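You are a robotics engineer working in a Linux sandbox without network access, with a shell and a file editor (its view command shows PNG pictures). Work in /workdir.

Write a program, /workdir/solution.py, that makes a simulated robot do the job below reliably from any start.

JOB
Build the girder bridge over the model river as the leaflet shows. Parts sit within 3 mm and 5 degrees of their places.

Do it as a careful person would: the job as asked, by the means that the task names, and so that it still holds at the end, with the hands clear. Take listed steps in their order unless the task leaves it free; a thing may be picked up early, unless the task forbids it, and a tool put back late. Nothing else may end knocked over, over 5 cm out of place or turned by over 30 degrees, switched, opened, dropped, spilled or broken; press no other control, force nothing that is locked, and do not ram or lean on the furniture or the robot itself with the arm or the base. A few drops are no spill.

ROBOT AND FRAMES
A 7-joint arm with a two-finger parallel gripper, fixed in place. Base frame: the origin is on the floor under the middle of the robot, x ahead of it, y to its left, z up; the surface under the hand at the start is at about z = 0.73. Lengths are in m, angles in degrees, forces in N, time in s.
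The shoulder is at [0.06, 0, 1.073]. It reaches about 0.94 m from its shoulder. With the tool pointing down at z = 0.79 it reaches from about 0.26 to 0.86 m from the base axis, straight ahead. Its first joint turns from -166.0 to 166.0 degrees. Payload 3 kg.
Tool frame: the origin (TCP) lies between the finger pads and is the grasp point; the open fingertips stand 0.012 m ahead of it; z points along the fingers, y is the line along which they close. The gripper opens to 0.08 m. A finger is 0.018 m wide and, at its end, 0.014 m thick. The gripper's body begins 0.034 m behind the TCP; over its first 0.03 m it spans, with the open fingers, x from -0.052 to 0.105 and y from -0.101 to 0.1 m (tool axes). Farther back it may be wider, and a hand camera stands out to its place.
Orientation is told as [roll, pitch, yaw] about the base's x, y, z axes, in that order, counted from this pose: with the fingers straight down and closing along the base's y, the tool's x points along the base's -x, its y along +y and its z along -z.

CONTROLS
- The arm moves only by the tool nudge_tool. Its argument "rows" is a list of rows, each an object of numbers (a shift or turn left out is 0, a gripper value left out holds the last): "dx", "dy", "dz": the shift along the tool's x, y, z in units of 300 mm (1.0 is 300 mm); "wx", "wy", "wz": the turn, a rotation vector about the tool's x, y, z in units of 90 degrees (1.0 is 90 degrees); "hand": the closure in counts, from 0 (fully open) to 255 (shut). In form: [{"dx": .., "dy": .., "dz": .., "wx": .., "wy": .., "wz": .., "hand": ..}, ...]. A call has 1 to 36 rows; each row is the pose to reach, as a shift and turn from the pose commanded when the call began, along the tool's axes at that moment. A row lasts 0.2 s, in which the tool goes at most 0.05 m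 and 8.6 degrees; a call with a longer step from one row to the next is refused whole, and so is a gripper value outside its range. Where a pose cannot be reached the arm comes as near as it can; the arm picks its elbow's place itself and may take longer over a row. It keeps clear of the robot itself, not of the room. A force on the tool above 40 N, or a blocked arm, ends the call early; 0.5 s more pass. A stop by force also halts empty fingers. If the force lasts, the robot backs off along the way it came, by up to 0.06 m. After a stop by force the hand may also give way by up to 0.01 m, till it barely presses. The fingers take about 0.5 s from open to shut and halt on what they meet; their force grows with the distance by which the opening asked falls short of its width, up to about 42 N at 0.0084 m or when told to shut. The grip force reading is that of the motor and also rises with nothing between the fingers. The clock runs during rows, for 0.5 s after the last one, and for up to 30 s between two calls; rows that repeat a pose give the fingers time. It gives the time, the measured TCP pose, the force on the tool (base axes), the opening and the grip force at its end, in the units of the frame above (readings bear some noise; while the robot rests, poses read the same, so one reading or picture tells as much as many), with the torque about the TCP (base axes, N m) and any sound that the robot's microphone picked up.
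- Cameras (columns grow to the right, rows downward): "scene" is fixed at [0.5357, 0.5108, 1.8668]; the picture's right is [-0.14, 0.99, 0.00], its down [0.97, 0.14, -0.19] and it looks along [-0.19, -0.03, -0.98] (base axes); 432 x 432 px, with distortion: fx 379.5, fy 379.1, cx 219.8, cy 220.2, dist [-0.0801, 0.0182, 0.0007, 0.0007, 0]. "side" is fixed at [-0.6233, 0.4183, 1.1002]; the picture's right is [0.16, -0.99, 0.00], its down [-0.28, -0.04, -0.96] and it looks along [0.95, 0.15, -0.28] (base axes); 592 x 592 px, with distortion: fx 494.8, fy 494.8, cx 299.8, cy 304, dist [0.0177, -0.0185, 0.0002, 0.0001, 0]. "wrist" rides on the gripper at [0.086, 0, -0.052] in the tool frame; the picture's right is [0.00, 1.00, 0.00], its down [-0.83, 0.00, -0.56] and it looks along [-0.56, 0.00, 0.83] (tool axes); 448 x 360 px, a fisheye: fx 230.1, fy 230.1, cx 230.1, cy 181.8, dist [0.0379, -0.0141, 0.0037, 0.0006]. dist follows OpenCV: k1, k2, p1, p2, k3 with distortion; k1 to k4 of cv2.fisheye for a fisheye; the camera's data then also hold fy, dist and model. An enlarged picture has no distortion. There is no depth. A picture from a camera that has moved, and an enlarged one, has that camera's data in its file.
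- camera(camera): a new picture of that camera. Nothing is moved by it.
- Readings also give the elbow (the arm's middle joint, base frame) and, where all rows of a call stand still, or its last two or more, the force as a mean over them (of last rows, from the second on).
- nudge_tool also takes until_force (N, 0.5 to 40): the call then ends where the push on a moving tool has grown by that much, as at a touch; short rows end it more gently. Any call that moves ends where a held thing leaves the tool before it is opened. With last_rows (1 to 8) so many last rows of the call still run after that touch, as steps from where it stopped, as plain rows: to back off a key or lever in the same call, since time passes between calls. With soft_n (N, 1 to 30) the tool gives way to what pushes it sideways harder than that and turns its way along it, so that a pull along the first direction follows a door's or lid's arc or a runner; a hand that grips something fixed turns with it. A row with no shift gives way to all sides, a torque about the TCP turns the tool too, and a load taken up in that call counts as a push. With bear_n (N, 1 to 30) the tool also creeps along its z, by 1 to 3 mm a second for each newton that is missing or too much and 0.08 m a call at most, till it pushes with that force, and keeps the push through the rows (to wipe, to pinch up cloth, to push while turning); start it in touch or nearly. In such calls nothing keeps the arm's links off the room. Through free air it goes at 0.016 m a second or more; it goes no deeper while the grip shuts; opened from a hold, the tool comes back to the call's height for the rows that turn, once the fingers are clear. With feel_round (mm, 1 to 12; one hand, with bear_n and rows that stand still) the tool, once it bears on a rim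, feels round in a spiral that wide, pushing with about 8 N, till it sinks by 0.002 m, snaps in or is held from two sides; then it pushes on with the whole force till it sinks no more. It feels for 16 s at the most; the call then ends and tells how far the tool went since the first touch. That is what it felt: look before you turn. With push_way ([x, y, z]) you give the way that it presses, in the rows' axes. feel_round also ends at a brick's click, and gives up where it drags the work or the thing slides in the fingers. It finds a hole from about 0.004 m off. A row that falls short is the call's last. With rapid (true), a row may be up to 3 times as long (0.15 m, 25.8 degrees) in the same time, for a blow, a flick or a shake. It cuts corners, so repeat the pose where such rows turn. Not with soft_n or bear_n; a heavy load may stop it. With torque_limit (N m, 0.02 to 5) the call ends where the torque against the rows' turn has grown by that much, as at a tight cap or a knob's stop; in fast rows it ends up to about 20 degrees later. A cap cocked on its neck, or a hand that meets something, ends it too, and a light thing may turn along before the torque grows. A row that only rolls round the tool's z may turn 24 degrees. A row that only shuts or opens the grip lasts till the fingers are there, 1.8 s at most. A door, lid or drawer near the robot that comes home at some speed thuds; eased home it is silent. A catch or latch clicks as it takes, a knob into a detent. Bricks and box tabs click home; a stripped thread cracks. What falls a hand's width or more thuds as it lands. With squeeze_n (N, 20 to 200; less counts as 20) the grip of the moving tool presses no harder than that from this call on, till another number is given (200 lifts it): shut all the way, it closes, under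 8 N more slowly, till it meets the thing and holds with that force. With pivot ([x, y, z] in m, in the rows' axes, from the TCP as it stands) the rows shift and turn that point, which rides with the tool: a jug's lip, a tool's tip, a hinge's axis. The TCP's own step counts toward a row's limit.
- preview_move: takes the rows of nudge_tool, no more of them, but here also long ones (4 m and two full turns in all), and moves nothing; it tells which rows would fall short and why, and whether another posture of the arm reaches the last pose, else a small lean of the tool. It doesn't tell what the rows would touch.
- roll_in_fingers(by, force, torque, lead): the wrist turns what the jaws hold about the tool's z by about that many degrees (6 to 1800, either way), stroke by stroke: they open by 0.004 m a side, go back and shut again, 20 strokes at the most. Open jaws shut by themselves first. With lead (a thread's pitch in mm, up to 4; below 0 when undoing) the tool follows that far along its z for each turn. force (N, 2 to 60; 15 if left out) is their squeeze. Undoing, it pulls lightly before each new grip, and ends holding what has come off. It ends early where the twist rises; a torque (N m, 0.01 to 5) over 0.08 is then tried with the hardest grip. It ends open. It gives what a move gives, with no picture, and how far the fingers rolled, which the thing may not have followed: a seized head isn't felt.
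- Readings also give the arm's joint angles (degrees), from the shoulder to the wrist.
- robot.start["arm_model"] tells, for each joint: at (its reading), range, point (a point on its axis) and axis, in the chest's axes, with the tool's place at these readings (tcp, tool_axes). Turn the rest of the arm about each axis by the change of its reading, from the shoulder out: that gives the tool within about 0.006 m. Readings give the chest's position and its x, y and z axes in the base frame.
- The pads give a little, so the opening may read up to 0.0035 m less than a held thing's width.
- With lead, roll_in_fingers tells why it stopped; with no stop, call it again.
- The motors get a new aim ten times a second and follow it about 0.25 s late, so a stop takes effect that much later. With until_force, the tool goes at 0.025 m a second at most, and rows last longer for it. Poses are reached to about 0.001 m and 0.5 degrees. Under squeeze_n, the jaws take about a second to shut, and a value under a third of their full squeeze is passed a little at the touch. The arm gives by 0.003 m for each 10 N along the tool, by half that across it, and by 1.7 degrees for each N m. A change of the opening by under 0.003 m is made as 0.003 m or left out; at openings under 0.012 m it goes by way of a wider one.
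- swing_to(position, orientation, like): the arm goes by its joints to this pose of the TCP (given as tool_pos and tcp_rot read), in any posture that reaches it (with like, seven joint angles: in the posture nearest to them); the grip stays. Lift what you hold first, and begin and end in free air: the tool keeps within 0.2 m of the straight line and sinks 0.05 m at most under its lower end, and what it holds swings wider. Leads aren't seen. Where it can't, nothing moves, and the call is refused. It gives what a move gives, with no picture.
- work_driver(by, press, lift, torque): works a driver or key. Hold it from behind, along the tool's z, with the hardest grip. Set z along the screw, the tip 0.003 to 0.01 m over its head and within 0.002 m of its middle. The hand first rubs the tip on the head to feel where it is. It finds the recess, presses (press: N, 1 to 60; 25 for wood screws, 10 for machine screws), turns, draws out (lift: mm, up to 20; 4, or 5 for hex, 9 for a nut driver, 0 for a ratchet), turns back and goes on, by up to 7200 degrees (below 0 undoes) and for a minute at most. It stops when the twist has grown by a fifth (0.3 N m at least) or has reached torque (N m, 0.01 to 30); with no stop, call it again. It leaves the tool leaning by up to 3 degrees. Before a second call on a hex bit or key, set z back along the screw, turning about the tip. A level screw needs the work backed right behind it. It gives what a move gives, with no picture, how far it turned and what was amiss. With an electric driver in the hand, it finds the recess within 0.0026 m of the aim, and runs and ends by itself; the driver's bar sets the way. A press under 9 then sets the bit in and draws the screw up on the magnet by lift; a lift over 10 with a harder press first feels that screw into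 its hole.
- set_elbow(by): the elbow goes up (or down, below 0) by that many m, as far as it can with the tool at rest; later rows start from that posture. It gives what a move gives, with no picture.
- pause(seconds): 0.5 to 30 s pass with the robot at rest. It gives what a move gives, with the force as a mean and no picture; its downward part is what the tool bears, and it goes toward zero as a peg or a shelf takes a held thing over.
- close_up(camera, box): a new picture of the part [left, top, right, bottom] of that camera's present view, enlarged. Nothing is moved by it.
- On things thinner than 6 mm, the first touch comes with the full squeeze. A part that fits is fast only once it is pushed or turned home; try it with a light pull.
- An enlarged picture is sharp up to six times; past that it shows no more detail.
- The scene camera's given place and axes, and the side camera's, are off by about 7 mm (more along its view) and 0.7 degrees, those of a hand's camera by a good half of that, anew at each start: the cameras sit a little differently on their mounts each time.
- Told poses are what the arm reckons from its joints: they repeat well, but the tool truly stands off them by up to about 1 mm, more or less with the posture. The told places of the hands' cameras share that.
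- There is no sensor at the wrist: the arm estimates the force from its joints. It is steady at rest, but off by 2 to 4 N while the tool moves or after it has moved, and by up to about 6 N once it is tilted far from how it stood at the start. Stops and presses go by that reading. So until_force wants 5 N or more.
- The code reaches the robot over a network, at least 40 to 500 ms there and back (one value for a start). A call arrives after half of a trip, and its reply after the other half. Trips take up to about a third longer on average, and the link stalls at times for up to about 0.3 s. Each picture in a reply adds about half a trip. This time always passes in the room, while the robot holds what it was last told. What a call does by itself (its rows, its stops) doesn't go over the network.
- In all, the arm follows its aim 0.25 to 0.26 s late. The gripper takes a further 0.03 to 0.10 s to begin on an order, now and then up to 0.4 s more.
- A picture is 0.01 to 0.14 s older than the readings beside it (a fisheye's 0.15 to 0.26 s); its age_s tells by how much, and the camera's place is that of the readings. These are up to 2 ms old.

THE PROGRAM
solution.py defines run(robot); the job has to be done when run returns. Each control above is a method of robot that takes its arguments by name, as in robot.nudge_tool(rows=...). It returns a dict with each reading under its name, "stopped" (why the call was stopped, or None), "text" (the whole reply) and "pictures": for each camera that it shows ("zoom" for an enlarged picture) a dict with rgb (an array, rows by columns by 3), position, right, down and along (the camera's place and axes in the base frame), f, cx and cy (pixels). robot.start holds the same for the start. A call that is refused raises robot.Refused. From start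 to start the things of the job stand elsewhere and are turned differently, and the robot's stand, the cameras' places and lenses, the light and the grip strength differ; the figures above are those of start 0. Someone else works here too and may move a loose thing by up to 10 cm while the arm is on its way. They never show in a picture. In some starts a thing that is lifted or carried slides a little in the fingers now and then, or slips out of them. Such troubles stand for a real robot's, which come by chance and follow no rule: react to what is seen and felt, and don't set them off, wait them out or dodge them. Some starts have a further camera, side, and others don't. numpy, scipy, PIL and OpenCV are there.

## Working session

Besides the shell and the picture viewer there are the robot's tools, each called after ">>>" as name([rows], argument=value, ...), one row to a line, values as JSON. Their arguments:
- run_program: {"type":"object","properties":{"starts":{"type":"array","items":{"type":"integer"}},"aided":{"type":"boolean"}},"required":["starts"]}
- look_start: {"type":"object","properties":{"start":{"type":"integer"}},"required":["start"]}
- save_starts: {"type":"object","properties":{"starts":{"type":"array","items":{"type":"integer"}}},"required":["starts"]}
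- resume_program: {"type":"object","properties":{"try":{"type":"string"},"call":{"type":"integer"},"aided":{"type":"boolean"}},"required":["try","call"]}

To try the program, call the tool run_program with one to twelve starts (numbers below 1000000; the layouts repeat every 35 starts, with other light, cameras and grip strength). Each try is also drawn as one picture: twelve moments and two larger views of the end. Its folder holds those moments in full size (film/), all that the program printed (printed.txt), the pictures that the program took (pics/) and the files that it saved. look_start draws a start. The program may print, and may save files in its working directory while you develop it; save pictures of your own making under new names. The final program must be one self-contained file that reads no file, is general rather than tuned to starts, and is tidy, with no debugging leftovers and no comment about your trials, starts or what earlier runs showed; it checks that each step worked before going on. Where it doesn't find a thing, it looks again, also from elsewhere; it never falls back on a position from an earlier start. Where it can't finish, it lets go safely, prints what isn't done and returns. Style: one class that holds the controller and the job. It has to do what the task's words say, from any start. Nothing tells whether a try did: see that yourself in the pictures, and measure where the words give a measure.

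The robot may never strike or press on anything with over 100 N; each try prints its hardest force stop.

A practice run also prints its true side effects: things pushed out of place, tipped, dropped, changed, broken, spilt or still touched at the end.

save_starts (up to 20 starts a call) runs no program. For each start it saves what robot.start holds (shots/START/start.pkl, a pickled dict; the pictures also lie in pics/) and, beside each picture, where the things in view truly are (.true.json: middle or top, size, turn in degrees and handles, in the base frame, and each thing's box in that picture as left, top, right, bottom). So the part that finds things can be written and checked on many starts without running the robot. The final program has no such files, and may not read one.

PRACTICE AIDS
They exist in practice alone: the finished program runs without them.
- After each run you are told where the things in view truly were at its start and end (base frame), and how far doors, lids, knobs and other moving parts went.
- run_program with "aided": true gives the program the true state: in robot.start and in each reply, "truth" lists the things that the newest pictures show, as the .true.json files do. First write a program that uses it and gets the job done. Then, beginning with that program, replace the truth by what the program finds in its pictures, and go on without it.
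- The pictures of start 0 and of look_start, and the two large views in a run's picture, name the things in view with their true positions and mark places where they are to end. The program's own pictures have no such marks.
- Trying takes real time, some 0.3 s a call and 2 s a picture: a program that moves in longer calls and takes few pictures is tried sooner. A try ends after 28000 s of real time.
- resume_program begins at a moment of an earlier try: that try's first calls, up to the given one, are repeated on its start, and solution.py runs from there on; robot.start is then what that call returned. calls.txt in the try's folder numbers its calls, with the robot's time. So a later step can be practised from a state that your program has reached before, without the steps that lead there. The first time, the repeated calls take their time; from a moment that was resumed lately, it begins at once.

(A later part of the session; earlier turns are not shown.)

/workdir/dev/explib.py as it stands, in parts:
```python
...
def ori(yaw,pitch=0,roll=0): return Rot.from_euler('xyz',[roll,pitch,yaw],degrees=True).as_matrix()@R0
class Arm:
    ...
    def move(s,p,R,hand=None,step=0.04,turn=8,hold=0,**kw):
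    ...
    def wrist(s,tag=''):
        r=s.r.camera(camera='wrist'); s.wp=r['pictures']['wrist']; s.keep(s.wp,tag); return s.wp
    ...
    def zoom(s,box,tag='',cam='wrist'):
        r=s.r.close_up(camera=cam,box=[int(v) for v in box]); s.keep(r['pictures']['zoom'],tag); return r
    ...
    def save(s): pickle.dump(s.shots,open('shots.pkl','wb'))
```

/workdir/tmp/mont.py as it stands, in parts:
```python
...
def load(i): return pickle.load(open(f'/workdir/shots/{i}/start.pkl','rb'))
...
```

View /workdir/tmp/a.png

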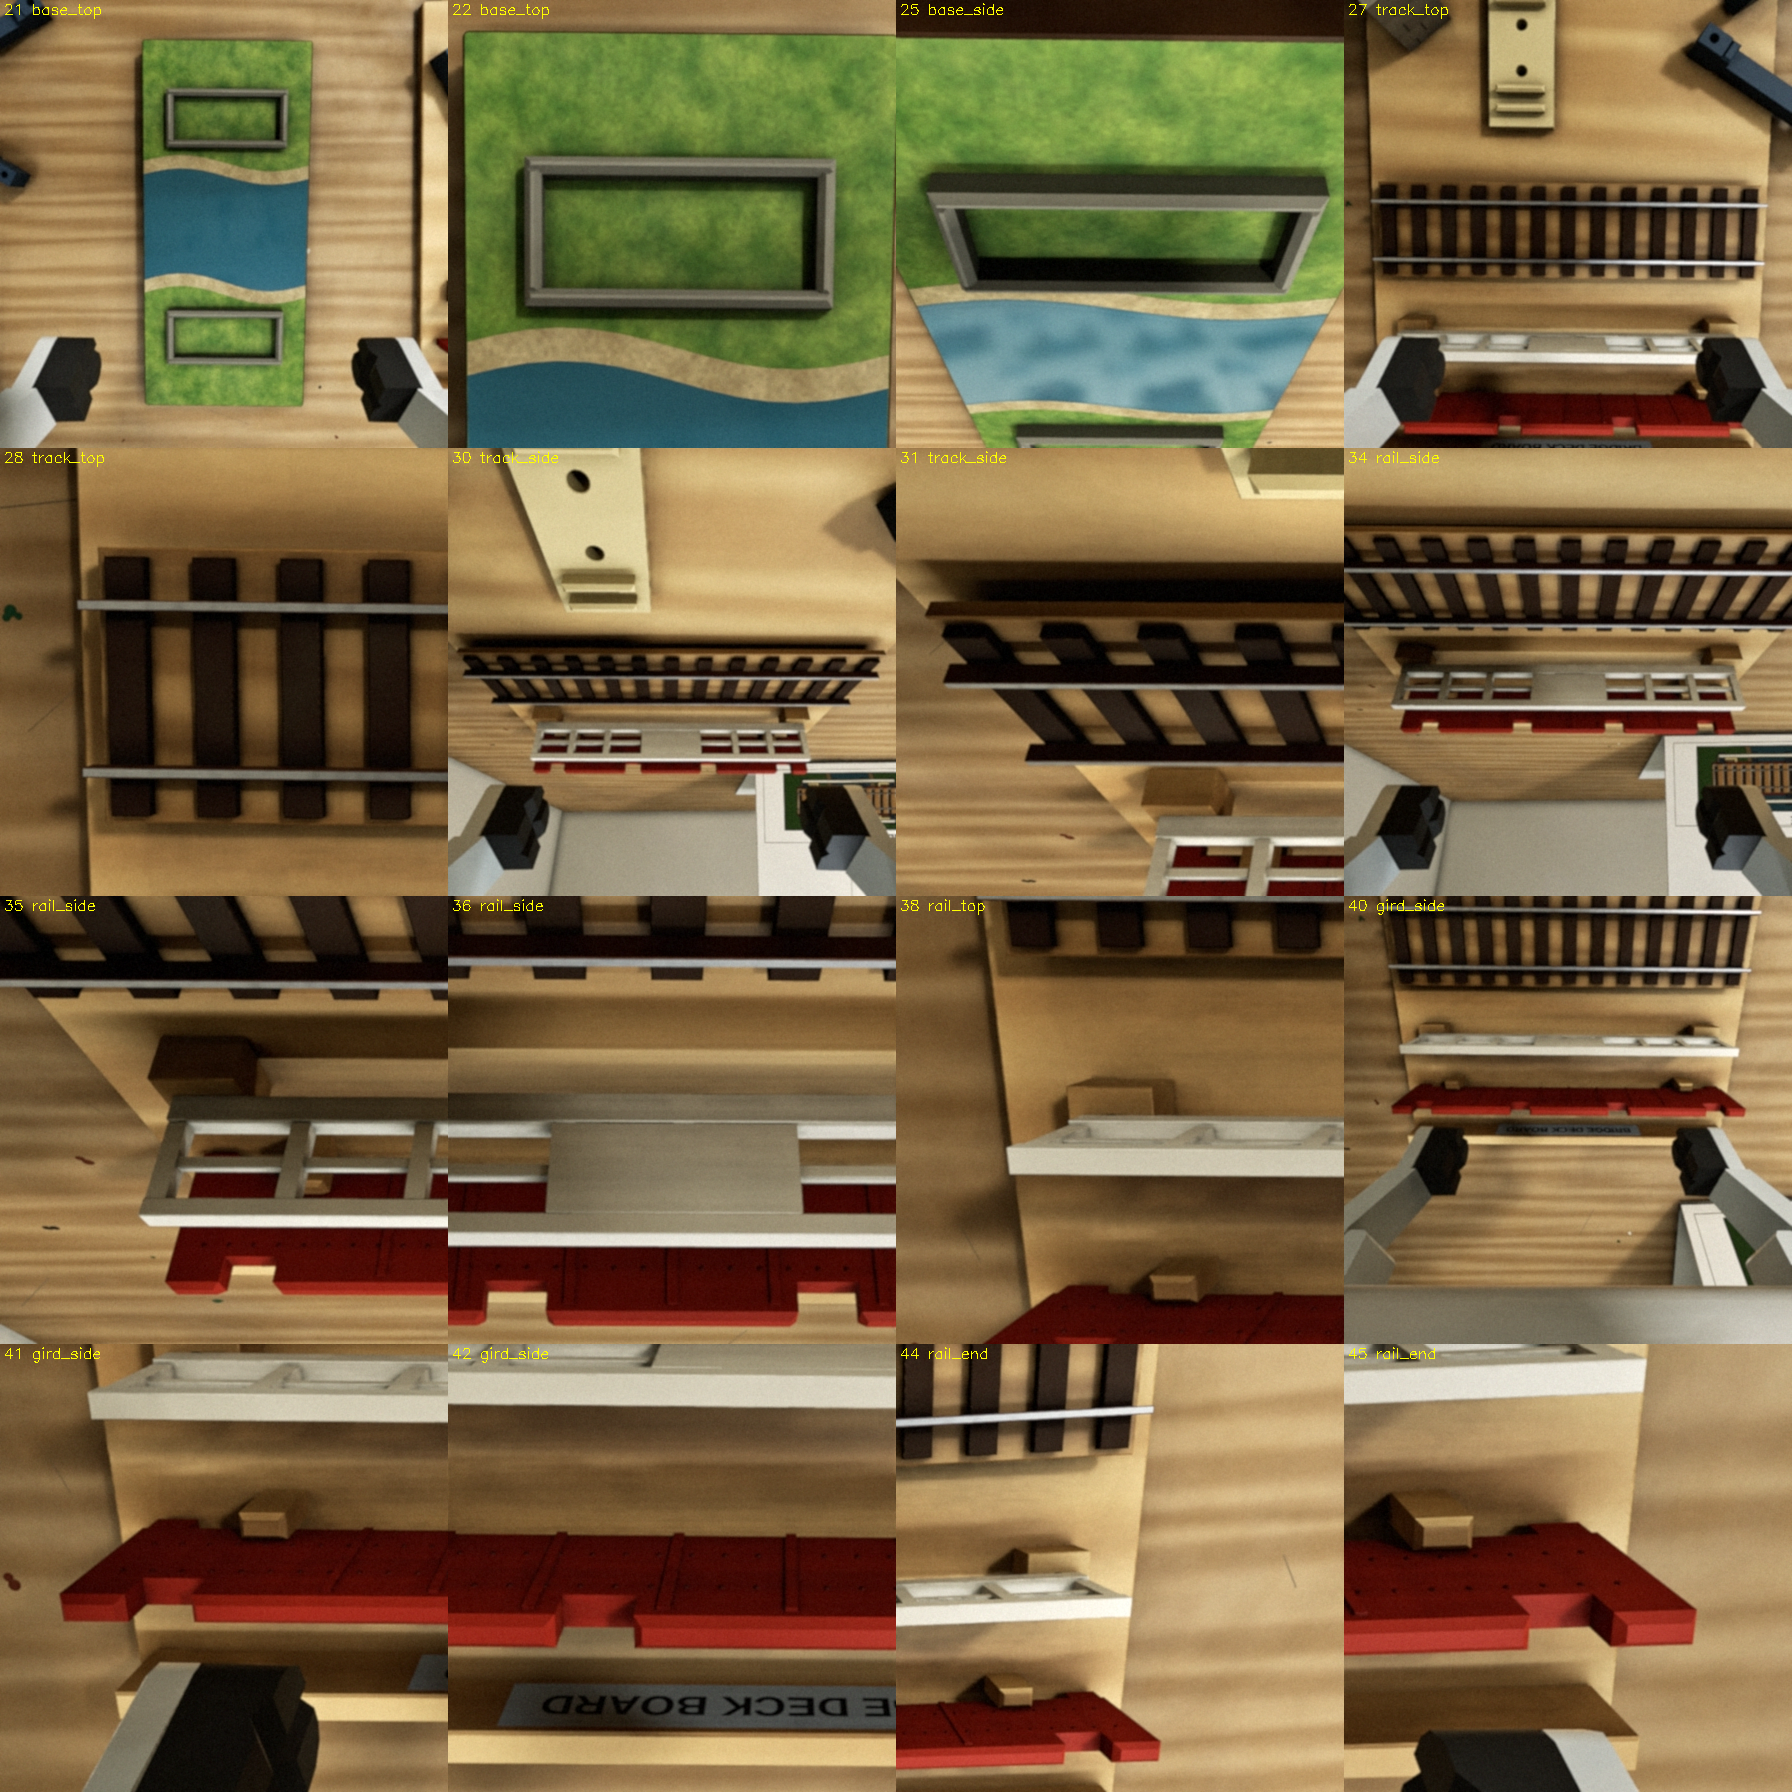

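```bash
cd /workdir; cat runs/005_start1/printed.txt; tail -22 runs/005_start1/calls.txt; python3 -c "
import pickle,numpy as np
from scipy.spatial.transform import Rotation as Rot
S=pickle.load(open('runs/005_start1/shots.pkl','rb'))
for i,s in enumerate(S):
    if 'model' in s['pic']: print(i,s['tag'],s['p'],Rot.from_matrix(s['R']@np.diag([-1,1,-1])).as_euler('xyz',degrees=True).round(1),s['q'], (s['R'].T@(s['pic']['position']-s['p'])).round(4),(s['R'].T@s['pic']['along']).round(4))
"
```

```text
62 57.7 s camera
63 57.9 s close_up
64 58.0 s close_up
65 58.2 s close_up
66 60.6 s nudge_tool
67 62.8 s nudge_tool
68 62.9 s camera
69 63.0 s close_up
70 64.0 s nudge_tool
71 64.8 s nudge_tool
72 64.9 s camera
73 65.1 s close_up
74 65.2 s close_up
75 65.4 s close_up
76 66.2 s nudge_tool
77 67.0 s nudge_tool
78 67.8 s nudge_tool
79 68.0 s camera
80 68.1 s close_up
81 68.2 s close_up
82 68.4 s close_up
83 69.6 s nudge_tool
0 beam_top [0.2833 0.515  0.82  ] [ -0.1  29.8 -19.1] [44.5, 30.4, 16.4, 118.7, 31.5, 43.0, 52.8] [ 0.0861  0.0004 -0.0523] [-0.5631 -0.0012  0.8263]
3 beam_side [0.2126 0.5394 0.8196] [ -0.1 -25.  -18.9] [101.5, 30.3, -22.7, 121.0, -22.3, 37.4, 118.6] [ 0.0857  0.0001 -0.0519] [-5.621e-01 -3.000e-04  8.271e-01]
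6 beam_end [0.2351 0.4901 0.8281] [ -0.2 -19.9  71.1] [62.6, 20.7, 1.2, 142.3, -35.5, -3.3, 28.4] [ 0.0859 -0.0005 -0.0522] [-5.610e-01 -8.000e-04  8.278e-01]
8 cap_top [0.1151 0.6182 0.8174] [1.000e-01 3.020e+01 1.341e+02] [72.0, 47.6, 23.5, 88.0, -37.9, 76.4, -23.2] [ 0.087  -0.0005 -0.0523] [-0.5615  0.001   0.8275]
10 cap_side [0.1666 0.565  0.8176] [  0.2 -25.1 134.1] [25.6, 40.7, 46.3, 129.0, -19.5, 12.9, -53.5] [ 0.0866 -0.0006 -0.0523] [-5.613e-01  5.000e-04  8.277e-01]
13 cap_end [0.1128 0.5644 0.8263] [ -0.1 -19.9  44. ] [123.7, 30.3, -34.6, 132.6, 7.9, 9.0, 43.2] [ 0.0858 -0.0002 -0.0523] [-0.5617 -0.0025  0.8273]
15 pier_side [0.2559 0.6255 0.8463] [ 1.00e-01 -2.50e+01  1.35e+02] [29.2, 43.2, 42.0, 110.9, -7.2, 27.1, -68.0] [ 0.0868 -0.0003 -0.0527] [-5.617e-01 -7.000e-04  8.274e-01]
18 pier_top [0.193  0.6891 0.8561] [-1.000e-01  3.020e+01  1.349e+02] [76.3, 56.9, 14.9, 62.6, -34.5, 85.2, -37.7] [ 0.087  -0.0005 -0.0521] [-5.615e-01  6.000e-04  8.274e-01]
20 base_top [0.4642 0.4667 0.9169] [-0.1 30.1 41.9] [45.2, 41.0, 3.9, 78.6, 0.8, 90.3, 6.7] [ 0.0863 -0.0002 -0.0526] [-0.5624 -0.0009  0.8268]
24 base_side [0.3532 0.3672 0.8258] [ -0.1 -20.   42.1] [70.5, 17.4, -23.9, 151.8, -30.6, -9.0, 37.8] [ 0.0858 -0.0004 -0.0523] [-5.624e-01 -3.000e-04  8.269e-01]
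26 track_top [0.6943 0.2437 0.8586] [-0.1 29.9 42.2] [20.8, 60.0, 5.8, 53.9, -13.6, 95.1, -14.9] [ 0.0863 -0.0002 -0.0524] [-5.618e-01 -8.000e-04  8.273e-01]
29 track_side [0.6151 0.1729 0.8389] [  0.1 -24.9  42. ] [-12.0, 27.8, 28.2, 134.1, 8.4, -0.6, -39.5] [ 0.086  -0.0003 -0.052 ] [-0.5622 -0.0011  0.827 ]
33 rail_side [0.6645 0.2162 0.8497] [  0.1 -24.9  42. ] [-1.4, 31.5, 20.9, 122.3, 6.2, 5.6, -33.7] [ 0.086  -0.0005 -0.0522] [-0.5624 -0.0009  0.8269]
37 rail_top [0.7325 0.2783 0.862 ] [ 0.  22.  41.9] [24.2, 75.6, 1.1, 24.6, -7.5, 100.9, -17.3] [ 0.0863 -0.0005 -0.0527] [-0.5622 -0.0011  0.827 ]
39 gird_side [0.7317 0.2758 0.853 ] [ 0.2 19.4 42.2] [23.7, 86.5, 7.4, 6.0, -13.2, 106.0, -18.4] [ 0.0861 -0.0001 -0.0522] [-0.5619 -0.0021  0.8272]
43 rail_end [0.7288 0.2811 0.8557] [-1.6 19.6 38.1] [23.5, 86.4, 19.2, 6.1, -25.2, 106.6, -13.6] [ 0.0866  0.0002 -0.0524] [-0.5622 -0.0013  0.8271]
```

```bash
cd /workdir; python3 - <<'E'
import pickle,numpy as np,cv2
ims=[]
for i in range(12,35):
    im=pickle.load(open(f'shots/{i}/start.pkl','rb'))['pictures']['scene']['rgb']
    im=cv2.resize(im,(300,300),interpolation=cv2.INTER_AREA); cv2.putText(im,str(i),(5,20),0,0.6,(255,255,0),2); ims.append(im)
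ims.append(ims[0]*0)
cv2.imwrite('tmp/a.png',np.vstack([np.hstack(ims[j*6:j*6+6]) for j in range(4)])[:,:,::-1])
E
```

```text
(no output)
```

View /workdir/tmp/a.png

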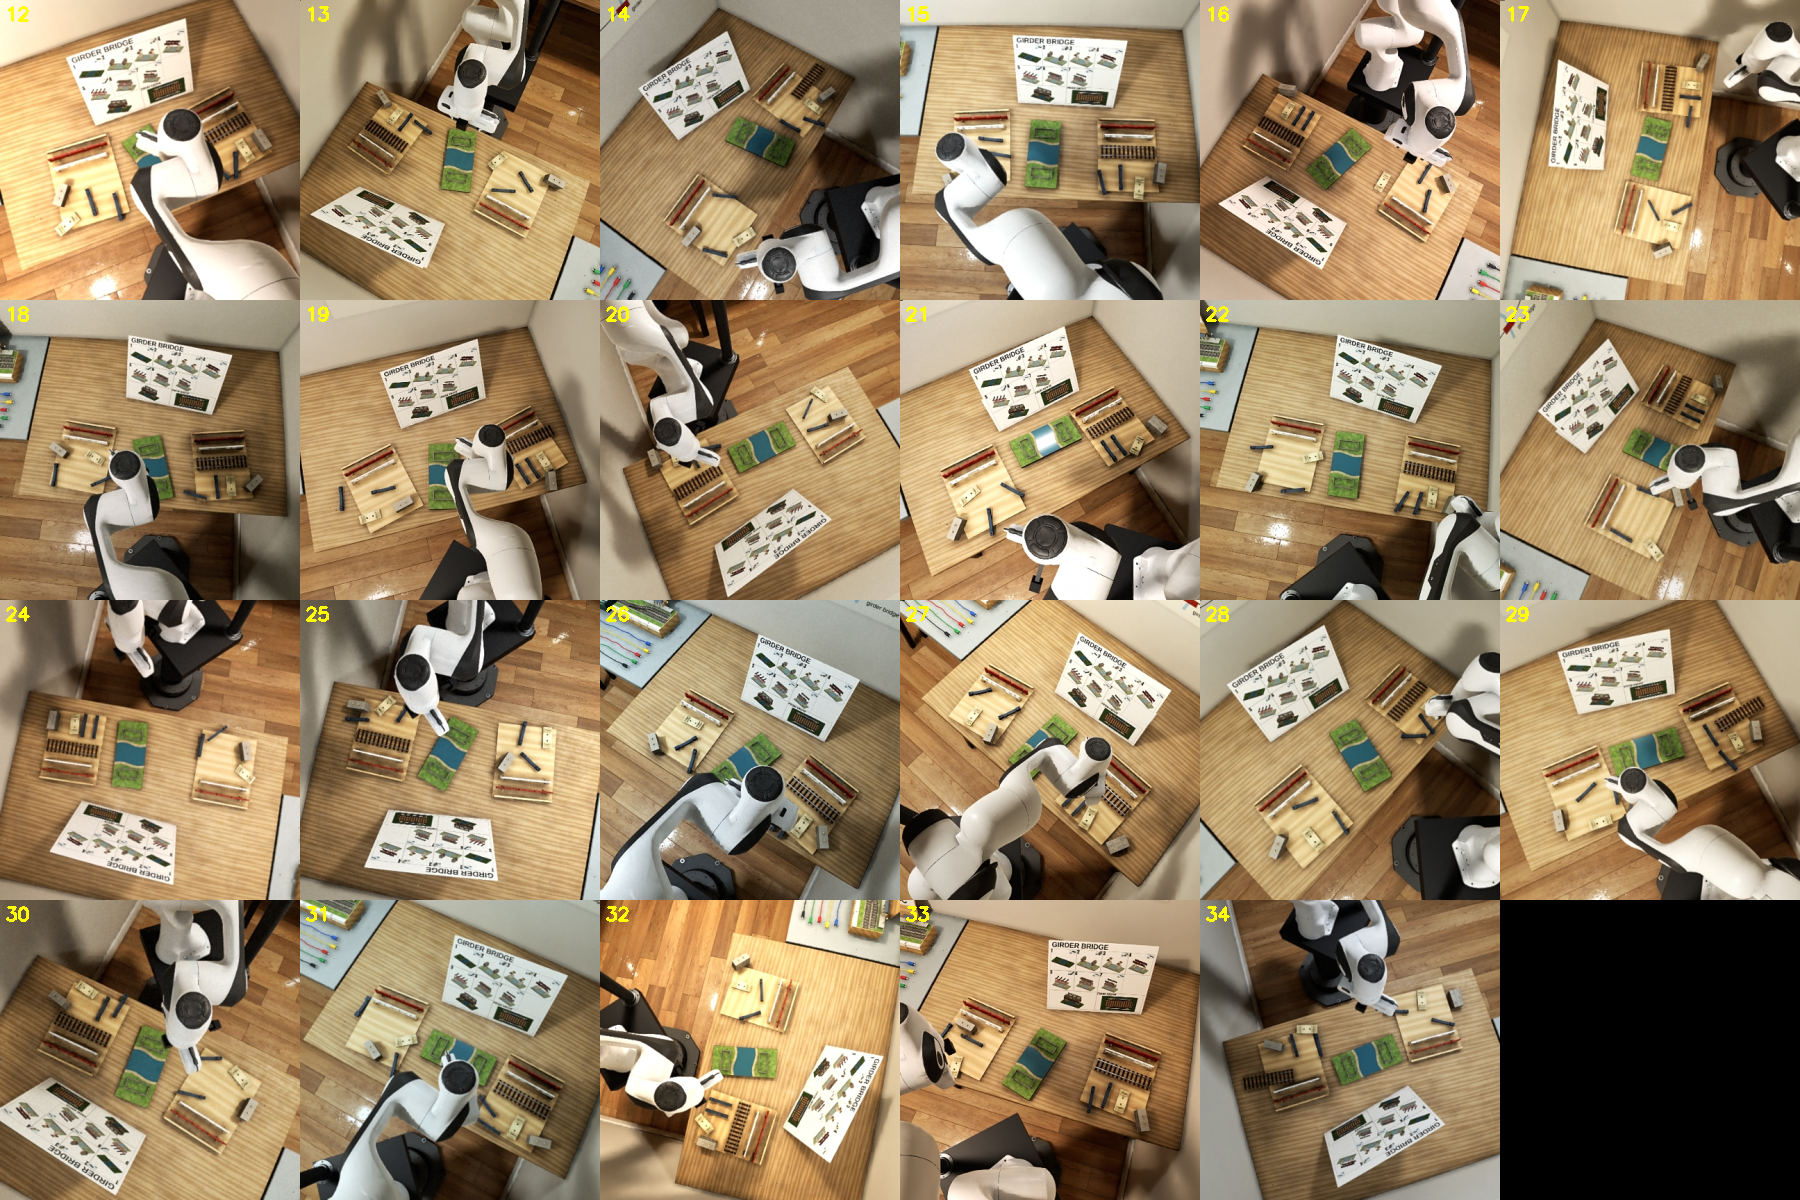

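```bash
cd /workdir; cat > dev/meas.py <<'E'
import pickle,numpy as np,cv2
from scipy.spatial.transform import Rotation as Rot
from scipy.optimize import least_squares
from scipy.ndimage import map_coordinates, gaussian_filter
def T6(v):
    T=np.eye(4); T[:3,:3]=Rot.from_rotvec(v[3:]).as_matrix(); T[:3,3]=v[:3]; return T
def camT(pic):
    M=np.array([pic['right'],pic['down'],pic['along']]).T; u,_,vt=np.linalg.svd(M); T=np.eye(4); T[:3,:3]=u@vt; T[:3,3]=pic['position']; return T
def proj(pic,Tco,P):
    v=P@Tco[:3,:3].T+Tco[:3,3]; return v[...,:2]/v[...,2:]*pic['f']+[pic['cx'],pic['cy']]
def rect(pic,Tco,o,ex,ey,w,h,s):
    xs=np.arange(w[0],w[1],1/s); ys=np.arange(h[1],h[0],-1/s)
    P=(np.array(o)+xs[None,:,None]*np.array(ex)+ys[:,None,None]*np.array(ey))/1000
    uv=proj(pic,Tco,P).astype(np.float32)
    im=cv2.remap(pic['rgb'],uv[...,0],uv[...,1],cv2.INTER_CUBIC)
    return im,xs,ys
def ticks(im,w,h,s,step=5,gam=1):
    im=np.ascontiguousarray((255*(im/255.)**gam).astype(np.uint8)[:,:,::-1])
    for x in range(int(np.ceil(w[0])),int(w[1])+1):
        if x%step==0:
            u=int(round((x-w[0])*s)); im[::4,min(u,im.shape[1]-1)]=(255,255,0); cv2.putText(im,str(x),(u+2,10),0,.35,(255,0,255),1)
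    for y in range(int(np.ceil(h[0])),int(h[1])+1):
        if y%step==0:
            u=int(round((h[1]-y)*s)); im[min(u,im.shape[0]-1),::4]=(255,255,0); cv2.putText(im,str(y),(2,u-2),0,.35,(255,0,255),1)
    return im
def rectpts(a,b,z,step=2):
    P=[];D=[]
    for sx in (-1,1):
        for t in np.arange(-b+2,b-1.9,step): P.append([sx*a,t,z]);D.append([0,1,0])
        for t in np.arange(-a+2,a-1.9,step): P.append([t,sx*b,z]);D.append([1,0,0])
    return np.array(P)/1000,np.array(D,float)
def search(pic,Tco,P,D,sig):
    img=gaussian_filter(np.sqrt(pic['rgb'].astype(float)),(.7,.7,0))
    uv=proj(pic,Tco,P); t=proj(pic,Tco,P+D*1e-4)-uv; t/=np.linalg.norm(t,axis=1)[:,None]; n=np.c_[-t[:,1],t[:,0]]
    off=np.arange(-3*sig-1,3*sig+1.01,.25)
    Q=uv[:,None,None]+off[None,:,None,None]*n[:,None,None]+np.array([-2,0,2])[None,None,:,None]*t[:,None,None]
    pr=np.stack([map_coordinates(img[...,c],[Q[...,1],Q[...,0]],order=3,mode='nearest') for c in range(3)],-1).mean(2)
    g=np.linalg.norm(np.gradient(pr,axis=1),axis=2)
    pk=np.zeros_like(g); pk[:,1:-1]=g[:,1:-1]*((g[:,1:-1]>=g[:,:-2])&(g[:,1:-1]>=g[:,2:]))
    k=(pk*np.exp(-off**2/2/sig**2)).argmax(1); ok=(uv>3).all(1)&(uv<444).all(1)&(g[np.arange(len(k)),k]>.03)
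    return uv+off[k][:,None]*n,n,ok
E
cat > tmp/cal.py <<'E'
import sys; sys.path.insert(0,'dev')
from meas import *
S=pickle.load(open('runs/005_start1/shots.pkl','rb'))
def pose(x,y,z,yaw): return np.array([x,y,z,0,0,np.radians(yaw)])
objs={'base':(pose(.442,.447,.730,42),rectpts(145,65,16,5),[21,22,23,25]),
 'cap':(pose(.141,.592,.738,-46),rectpts(19,45,10),[9,11,14]),
 'pier':(pose(.218,.664,.738,135),rectpts(16,40,46),[16,19])}
ims=[]
for n,(v,(P,D),idx) in objs.items():
    for i in idx:
        pic=S[i]['pic']; Tco=np.linalg.inv(camT(pic))@T6(v); im=pic['rgb'][:,:,::-1].copy()
        for u in proj(pic,Tco,P): cv2.circle(im,(int(u[0]),int(u[1])),1,(255,0,255),-1)
        ims.append(im)
cv2.imwrite('tmp/a.png',cv2.resize(np.vstack([np.hstack(ims[j*3:j*3+3]) for j in range(3)]),None,fx=.7,fy=.7,interpolation=cv2.INTER_AREA))
E
python3 tmp/cal.py
```

```text
(no output)
```

View /workdir/tmp/a.png

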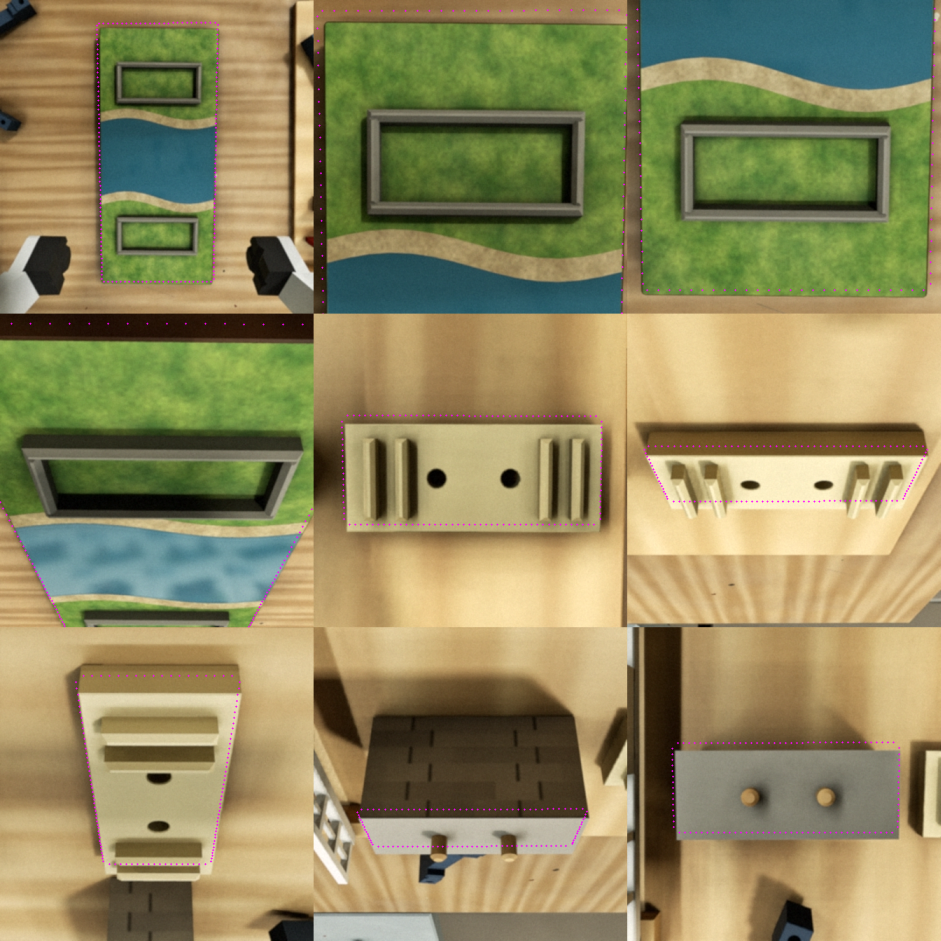

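```bash
cd /workdir; cat > tmp/cal.py <<'E'
import sys; sys.path.insert(0,'dev')
from meas import *
S=pickle.load(open('runs/005_start1/shots.pkl','rb'))
def pose(x,y,z,yaw): return np.array([x,y,z,0,0,np.radians(yaw)])
def cat(*a): return np.vstack([x[0] for x in a]),np.vstack([x[1] for x in a])
def beamtop():
    P,D=rectpts(6,52,0,1); k=np.abs(P[:,1])>.040; return P[k],D[k]
objs={'base':[pose(.442,.447,.746,42),rectpts(145,65,0,5),[21,22,23,25]],
 'cap':[pose(.141,.592,.748,-46),rectpts(19,45,0),[9,11,12,14]],
 'pier':[pose(.218,.664,.784,135),rectpts(16,40,0),[16,17,19]],
 'beam':[pose(.248,.527,.758,-19),beamtop(),[1,2,4,5,7]]}
names=list(objs)
x=np.r_[[0,-.003,0,0,0,0],np.concatenate([objs[n][0][[0,1,2,5]] for n in names])]
def unpack(x,j): v=x[6+4*j:10+4*j]; return T6([v[0],v[1],v[2],0,0,v[3]])
for sig in (6,4,3,2,1.5,1.5):
    C=[]
    for j,n in enumerate(names):
        P,D=objs[n][1]
        for i in objs[n][2]:
            pic=S[i]['pic']; q,nn,ok=search(pic,np.linalg.inv(camT(pic)@T6(x[:6]))@unpack(x,j),P,D,sig*pic['f']/600); C.append((j,i,P[ok],q[ok],nn[ok]))
    def res(x,lst=False):
        r=[((proj(S[i]['pic'],np.linalg.inv(camT(S[i]['pic'])@T6(x[:6]))@unpack(x,j),P)-q)*nn).sum(1)*600/S[i]['pic']['f'] for j,i,P,q,nn in C]
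        return r if lst else np.concatenate(r)
    x=least_squares(res,x,loss='cauchy',f_scale=sig/2,x_scale=1e-3).x
print('he',x[:3]*1000,np.degrees(x[3:6]))
for j,n in enumerate(names): v=x[6+4*j:10+4*j]; print(n,v[:3].round(4),np.degrees(v[3]).round(2))
for c,r in zip(C,res(x,True)): print(c[1],len(r),np.median(np.abs(r)).round(2),end='; ')
pickle.dump((x[:6],{n:unpack(x,j) for j,n in enumerate(names)}),open('tmp/cal1.pkl','wb'))
E
python3 tmp/cal.py
```

```text
he [-0.60376245 -2.54052364 -1.81185632] [ 0.189693   -0.06579993 -0.03252302]
base [0.4426 0.447  0.7452] 41.42
cap [0.1416 0.5919 0.7481] -46.11
pier [0.2187 0.6638 0.7844] 135.13
beam [0.2487 0.5272 0.7581] -19.13
21 168 0.46; 22 58 0.26; 23 80 0.24; 25 77 0.16; 9 124 0.12; 11 121 0.35; 12 54 0.17; 14 124 0.38; 16 108 0.35; 17 52 0.22; 19 108 0.12; 1 58 0.47; 2 29 0.24; 4 58 0.2; 5 29 0.33; 7 58 0.18; 
```

```bash
cd /workdir; cat > tmp/r1.py <<'E'
import sys; sys.path.insert(0,'dev')
from meas import *
S=pickle.load(open('runs/005_start1/shots.pkl','rb')); he,O=pickle.load(open('tmp/cal1.pkl','rb'))
def V(i,n,o,ex,ey,w,h,s,gam=1,step=5):
    pic=S[i]['pic']; T=O[n] if isinstance(n,str) else n
    im,_,_=rect(pic,np.linalg.inv(camT(pic)@T6(he))@T,o,ex,ey,w,h,s); return ticks(im,w,h,s,step,gam)
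def sheet(ims,W=1800):
    rows=[];cur=[]
    for im in ims:
        if sum(c.shape[1]+4 for c in cur)+im.shape[1]>W: rows.append(cur);cur=[]
        cur.append(im)
    rows.append(cur); out=[]
    for r in rows:
        M=np.zeros((max(c.shape[0] for c in r)+4,W,3),np.uint8); x=0
        for c in r: M[:c.shape[0],x:x+c.shape[1]]=c; x+=c.shape[1]+4
        out.append(M)
    cv2.imwrite('tmp/a.png',np.vstack(out))
X,Y,Z=[1,0,0],[0,1,0],[0,0,1]
if __name__=='__main__':
  sheet([V(5,'beam',[-6,0,20-20],Y,Z,(20,56),(-23,3),16,.45), V(2,'beam',[0,0,0],Y,X,(24,56),(-9,9),16,.6),V(12,'cap',[14,0,0],Y,Z,(-48,-8),(-12,10),16),
   V(9,'cap',[0,0,0],Y,X,(-48,48),(-22,22),10),V(17,'pier',[0,0,0],Y,Z,(-20,20),(-4,12),16),
   V(22,'base',[0,0,7],Y,X,(-52,52),(-104,-52),9),V(25,'base',[-100,0,0],Y,Z,(-52,52),(-4,14),8)])
E
python3 tmp/r1.py
```

```text
(no output)
```

View /workdir/tmp/a.png

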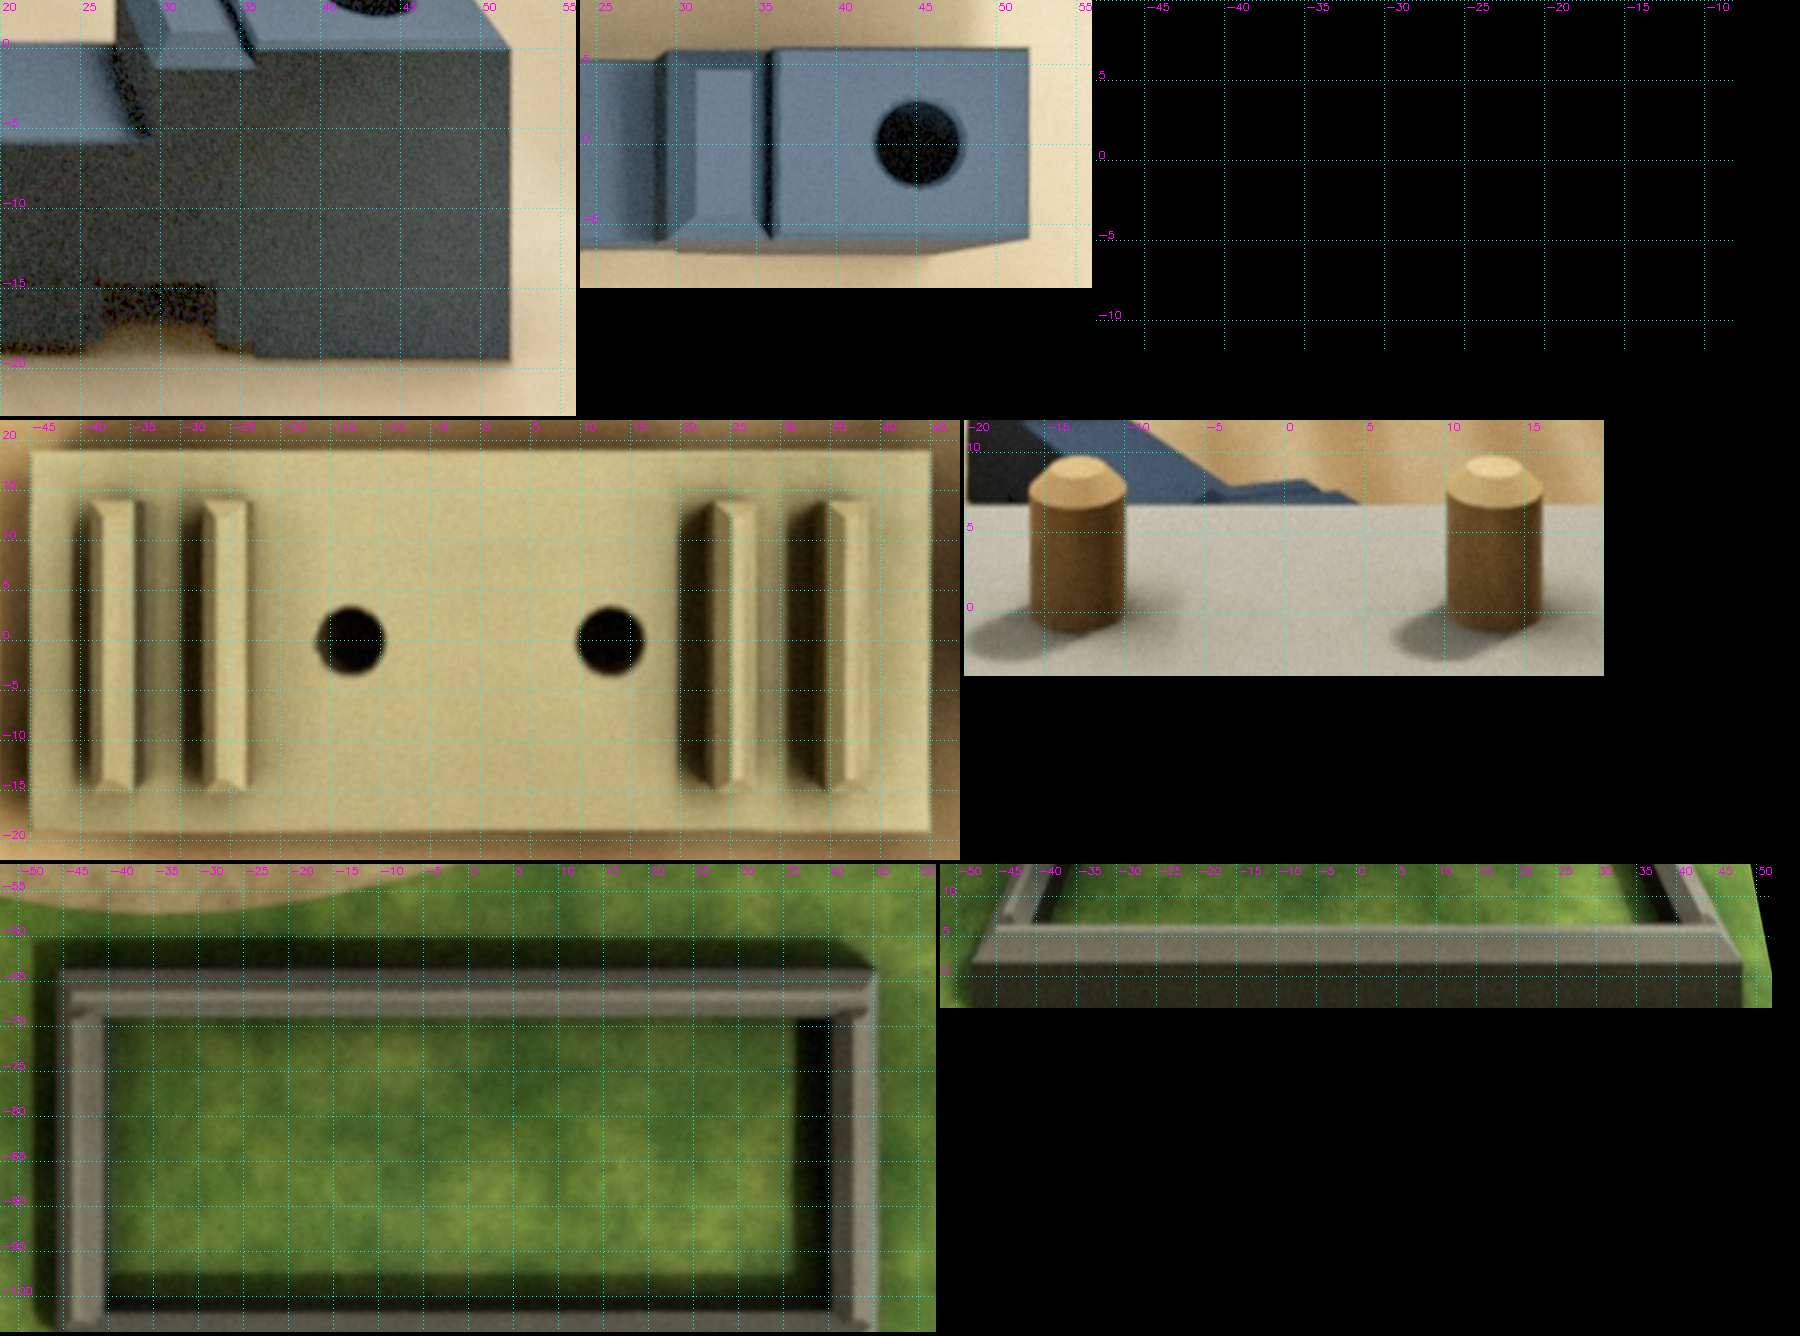

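```bash
cd /workdir; cat >> dev/explib.py <<'E'
    def side(s,X,half,tag,cam='side'):
        c=s.r.start['pictures'][cam]; M=np.array([c['right'],c['down'],c['along']]); v=M@(np.array(X)-c['position'])
        u=np.array([c['cx'],c['cy']])+c['f']*v[:2]/v[2]; h=half*c['f']/v[2]
        n=c['rgb'].shape[0]
        return s.zoom([max(0,u[0]-h),max(0,u[1]-h),min(n,u[0]+h),min(n,u[1]+h)],tag,cam)
    def info(s,tag):
        r=s.last; print(tag,r['t'],r['tool_pos'],r['tcp_rot'],'F',r['wrist_force'],'w',r['width'],r['finger_force'],r['stopped'],'err',((s.p-s.cp)*1000).round(1),Rot.from_matrix(s.R@s.cR.T).as_rotvec(degrees=True).round(2))
E
cat dev/explib.py > solution.py; cat >> solution.py <<'E'
def run(robot):
    a=Arm(robot)
    C=robot.start['pictures']['side']['position']; P=np.array([0.16,0.6,0.98]); az=np.degrees(np.arctan2(*(P-C)[[1,0]]))
    print(az)
    def cnt(w): return int(round(255*(1-w/0.08)))
    a.move(P,ori(az),hold=2); a.side(P+[0,0,.05],.13,'hand_y'); a.side(P+[0,0,.02],.065,'hand_y')
    a.move(P,ori(az+90),hold=2); a.side(P+[0,0,.08],.17,'hand_x'); a.side(P+[0,0,.02],.045,'hand_x')
    for tag,X,yaw,w in [('girder',[0.315,0.72,0.766],134,.03),('rail',[0.285,0.691,0.767],134,.03),('track',[0.669,0.221,0.7525],132,.075)]:
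        X=np.array(X)
        a.move(X+[0,0,.12],ori(yaw),hand=cnt(w)); a.move(X+[0,0,.03],ori(yaw),hold=2); a.info('over'); a.zoom([80,0,380,330],tag+'_over')
        a.move(X,ori(yaw),step=.01,hold=1); a.info('down'); a.zoom([80,0,380,330],tag+'_down')
        a.move(X,ori(yaw),hand=255,squeeze_n=40); a.info('shut'); print(a.last['text'][-300:])
        a.move(X+[0,0,.02],ori(yaw),step=.005); a.info('lift'); a.wrist(tag); a.zoom([80,0,380,330],tag+'_held')
        a.move(X+[0,0,.15],ori(yaw)); a.move(P,ori(az+90),hold=2); a.info('show')
        e=np.array([np.cos(np.radians(az+90)),np.sin(np.radians(az+90)),0])
        a.side(P,.13,tag); a.side(P+e*.08+[0,0,-.01],.045,tag)
        a.move(P,ori(az),hold=2); a.side(P+[0,0,-.01],.045,tag+'_end')
        if tag=='track':
            a.move(P,ori(az+90,0,45),hold=2); a.side(P,.13,tag); a.side(P+e*.08,.05,tag)
            a.move(P,ori(az+90,0,-45),hold=2); a.side(P,.13,tag)
        a.move(X+[0,0,.15],ori(yaw)); a.move(X+[0,0,.02],ori(yaw),hold=1)
        a.move(X-[0,0,.003],ori(yaw),step=.004,until_force=7); a.info('put'); print(a.last['text'][:200])
        a.move(a.cp,a.cR,hand=cnt(w)); a.info('open'); a.move(X+[0,0,.12],ori(yaw))
    a.save()
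E
```

```text
(no output)
```

>>> run_program(starts=[1])

```text
start 1: the program ran to its end; ended at 99 s after 71 calls; force stops 0; side effects: none; picture: runs/006_start1/film.png
truly, at the start (base frame, m): river base middle [0.442, 0.447, 0.742], turned -138.0 degrees; stone pier middle [0.218, 0.664, 0.765], turned 135.0 degrees; pier cap middle [0.141, 0.592, 0.746], turned -46.0 degrees; plate girder middle [0.315, 0.72, 0.757], turned -46.0 degrees; cross beam middle [0.155, 0.746, 0.747], turned 24.0 degrees; cross beam middle [0.248, 0.527, 0.748], turned -19.0 degrees; bridge railing middle [0.285, 0.691, 0.758], turned -46.0 degrees; stone pier middle [0.631, 0.039, 0.765], turned 170.0 degrees; pier cap middle [0.609, 0.128, 0.746], turned -48.0 degrees; plate girder middle [0.749, 0.292, 0.757], turned -48.0 degrees; cross beam middle [0.528, 0.252, 0.748], turned -171.0 degrees; cross beam middle [0.457, 0.215, 0.746], turned -105.0 degrees; bridge railing middle [0.718, 0.264, 0.758], turned -48.0 degrees; track deck middle [0.669, 0.221, 0.747], turned -48.0 degrees; bridge parts board middle [0.232, 0.639, 0.743], turned -46.0 degrees
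truly, at the end (base frame, m): river base middle [0.442, 0.447, 0.742], turned -138.0 degrees; stone pier middle [0.218, 0.664, 0.765], turned 135.0 degrees; pier cap middle [0.141, 0.592, 0.746], turned -46.0 degrees; plate girder middle [0.315, 0.72, 0.757], turned -46.0 degrees; cross beam middle [0.155, 0.746, 0.747], turned 24.0 degrees; cross beam middle [0.248, 0.527, 0.748], turned -19.0 degrees; bridge railing middle [0.285, 0.692, 0.758], turned -46.0 degrees; stone pier middle [0.631, 0.039, 0.765], turned 170.0 degrees; pier cap middle [0.609, 0.128, 0.746], turned -48.0 degrees; plate girder middle [0.749, 0.292, 0.757], turned -48.0 degrees; cross beam middle [0.528, 0.252, 0.748], turned -171.0 degrees; cross beam middle [0.457, 0.215, 0.746], turned -104.0 degrees; bridge railing middle [0.718, 0.264, 0.758], turned -48.0 degrees; track deck middle [0.668, 0.22, 0.747], turned -48.0 degrees; bridge deck board middle [0.663, 0.215, 0.743], turned -48.0 degrees; bridge leaflet middle [0.689, 0.663, 0.863], turned -46.0 degrees
.0001, -0.0, 1.0729]
chest axes: [[1.0, 0.0, 0.0], [0.0, 1.0, 0.0], [0.0, 0.0, 1.0]]
lift 41.6 [0.285, 0.6918, 0.787] [0.0, 0.1, 134.2] F [1.2, 1.7, -0.7] w 0.0049 29.1 None err [0.  0.8 0. ] [-0.07 -0.07  0.2 ]
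show 46.2 [0.1604, 0.5998, 0.9803] [0.2, 0.2, 60.2] F [0.9, 1.9, -0.5] w 0.0049 29.2 None err [ 0.4 -0.2  0.3] [-0.07  0.27  0.16]
STOP stopped in row 6: the force on the tool changed by as much as was asked; the commanded pose now lies on the row's line, as far along as the tool got
put 58.7 [0.2853, 0.692, 0.7675] [0.2, 0.1, 134.1] F [3.2, 1.1, -0.5] w 0.0049 29.2 stopped in row 6: the force on the tool changed by as much as was asked; the commanded pose now lies on the row's line, as far along as the tool got err [0. 0. 0.] [0. 0. 0.]
t: 58.7
tool_pos: [0.2853, 0.692, 0.7675]
tcp_rot: [0.2, 0.1, 134.1]
wrist_force: [3.2, 1.1, -0.5]
torque: [-0.26, 0.58, 0.12]
width: 0.0049
finger_force: 29.2
joint angles: [44.0, 64.9, 39.3, 76.1, -
open 59.7 [0.2853, 0.692, 0.7674] [0.2, 0.1, 134.1] F [3.5, 1.5, -1.1] w 0.0301 0.0 None err [ 0.   0.  -0.1] [0. 0. 0.]
over 66.3 [0.6681, 0.2196, 0.7812] [-0.2, 0.0, 131.9] F [3.1, 2.4, -0.8] w 0.0752 0.1 None err [-0.9 -1.4 -1.3] [ 0.13 -0.15 -0.1 ]
down 68.0 [0.6678, 0.2194, 0.7501] [-0.2, 0.0, 131.9] F [2.0, -0.5, -0.4] w 0.0752 0.1 None err [-1.2 -1.6 -2.4] [ 0.13 -0.15 -0.1 ]
shut 69.7 [0.6678, 0.2193, 0.7503] [-0.1, 0.0, 131.9] F [1.7, 0.2, -0.2] w 0.057 29.0 None err [-1.2 -1.7 -2.2] [ 0.07 -0.07 -0.1 ]
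4, 0.46, 0.14]
width: 0.057
finger_force: 29.0
joint angles: [-12.7, 53.5, 34.9, 99.7, -44.1, 41.2, -86.0]
elbow: [0.3579, -0.019, 1.206]
joints allow a turn about the tool's z of: [260.0, -130.0]
chest position: [-0.0001, -0.0, 1.0729]
chest axes: [[1.0, 0.0, 0.0], [0.0, 1.0, 0.0], [0.0, 0.0, 1.0]]
lift 71.3 [0.668, 0.2193, 0.7714] [-0.2, 0.0, 131.9] F [1.4, 1.2, -1.6] w 0.057 28.6 None err [-1.  -1.7 -1.1] [ 0.13 -0.15 -0.1 ]
show 77.3 [0.159, 0.5986, 0.979] [0.1, -0.4, 60.0] F [2.1, 1.3, -1.1] w 0.057 29.0 None err [-1.  -1.4 -1. ] [ 0.4  -0.11 -0.04]
put 96.0 [0.6682, 0.2198, 0.7504] [0.0, -0.2, 131.8] F [-0.5, 0.4, 4.2] w 0.057 28.7 None err [-0.8 -1.2  0.9] [ 0.15  0.13 -0.2 ]
t: 96.0
tool_pos: [0.6682, 0.2198, 0.7504]
tcp_rot: [0.0, -0.2, 131.8]
wrist_force: [-0.5, 0.4, 4.2]
torque: [-0.3, 0.21, 0.13]
width: 0.057
finger_force: 28.7
joint angles: [0.8, 48.0, 19.8, 101.1, -
open 97.4 [0.6682, 0.2198, 0.7505] [-0.1, -0.2, 131.9] F [1.2, 0.9, 0.7] w 0.0752 0.0 None err [-0.8 -1.2  1. ] [ 0.22  0.06 -0.1 ]
```

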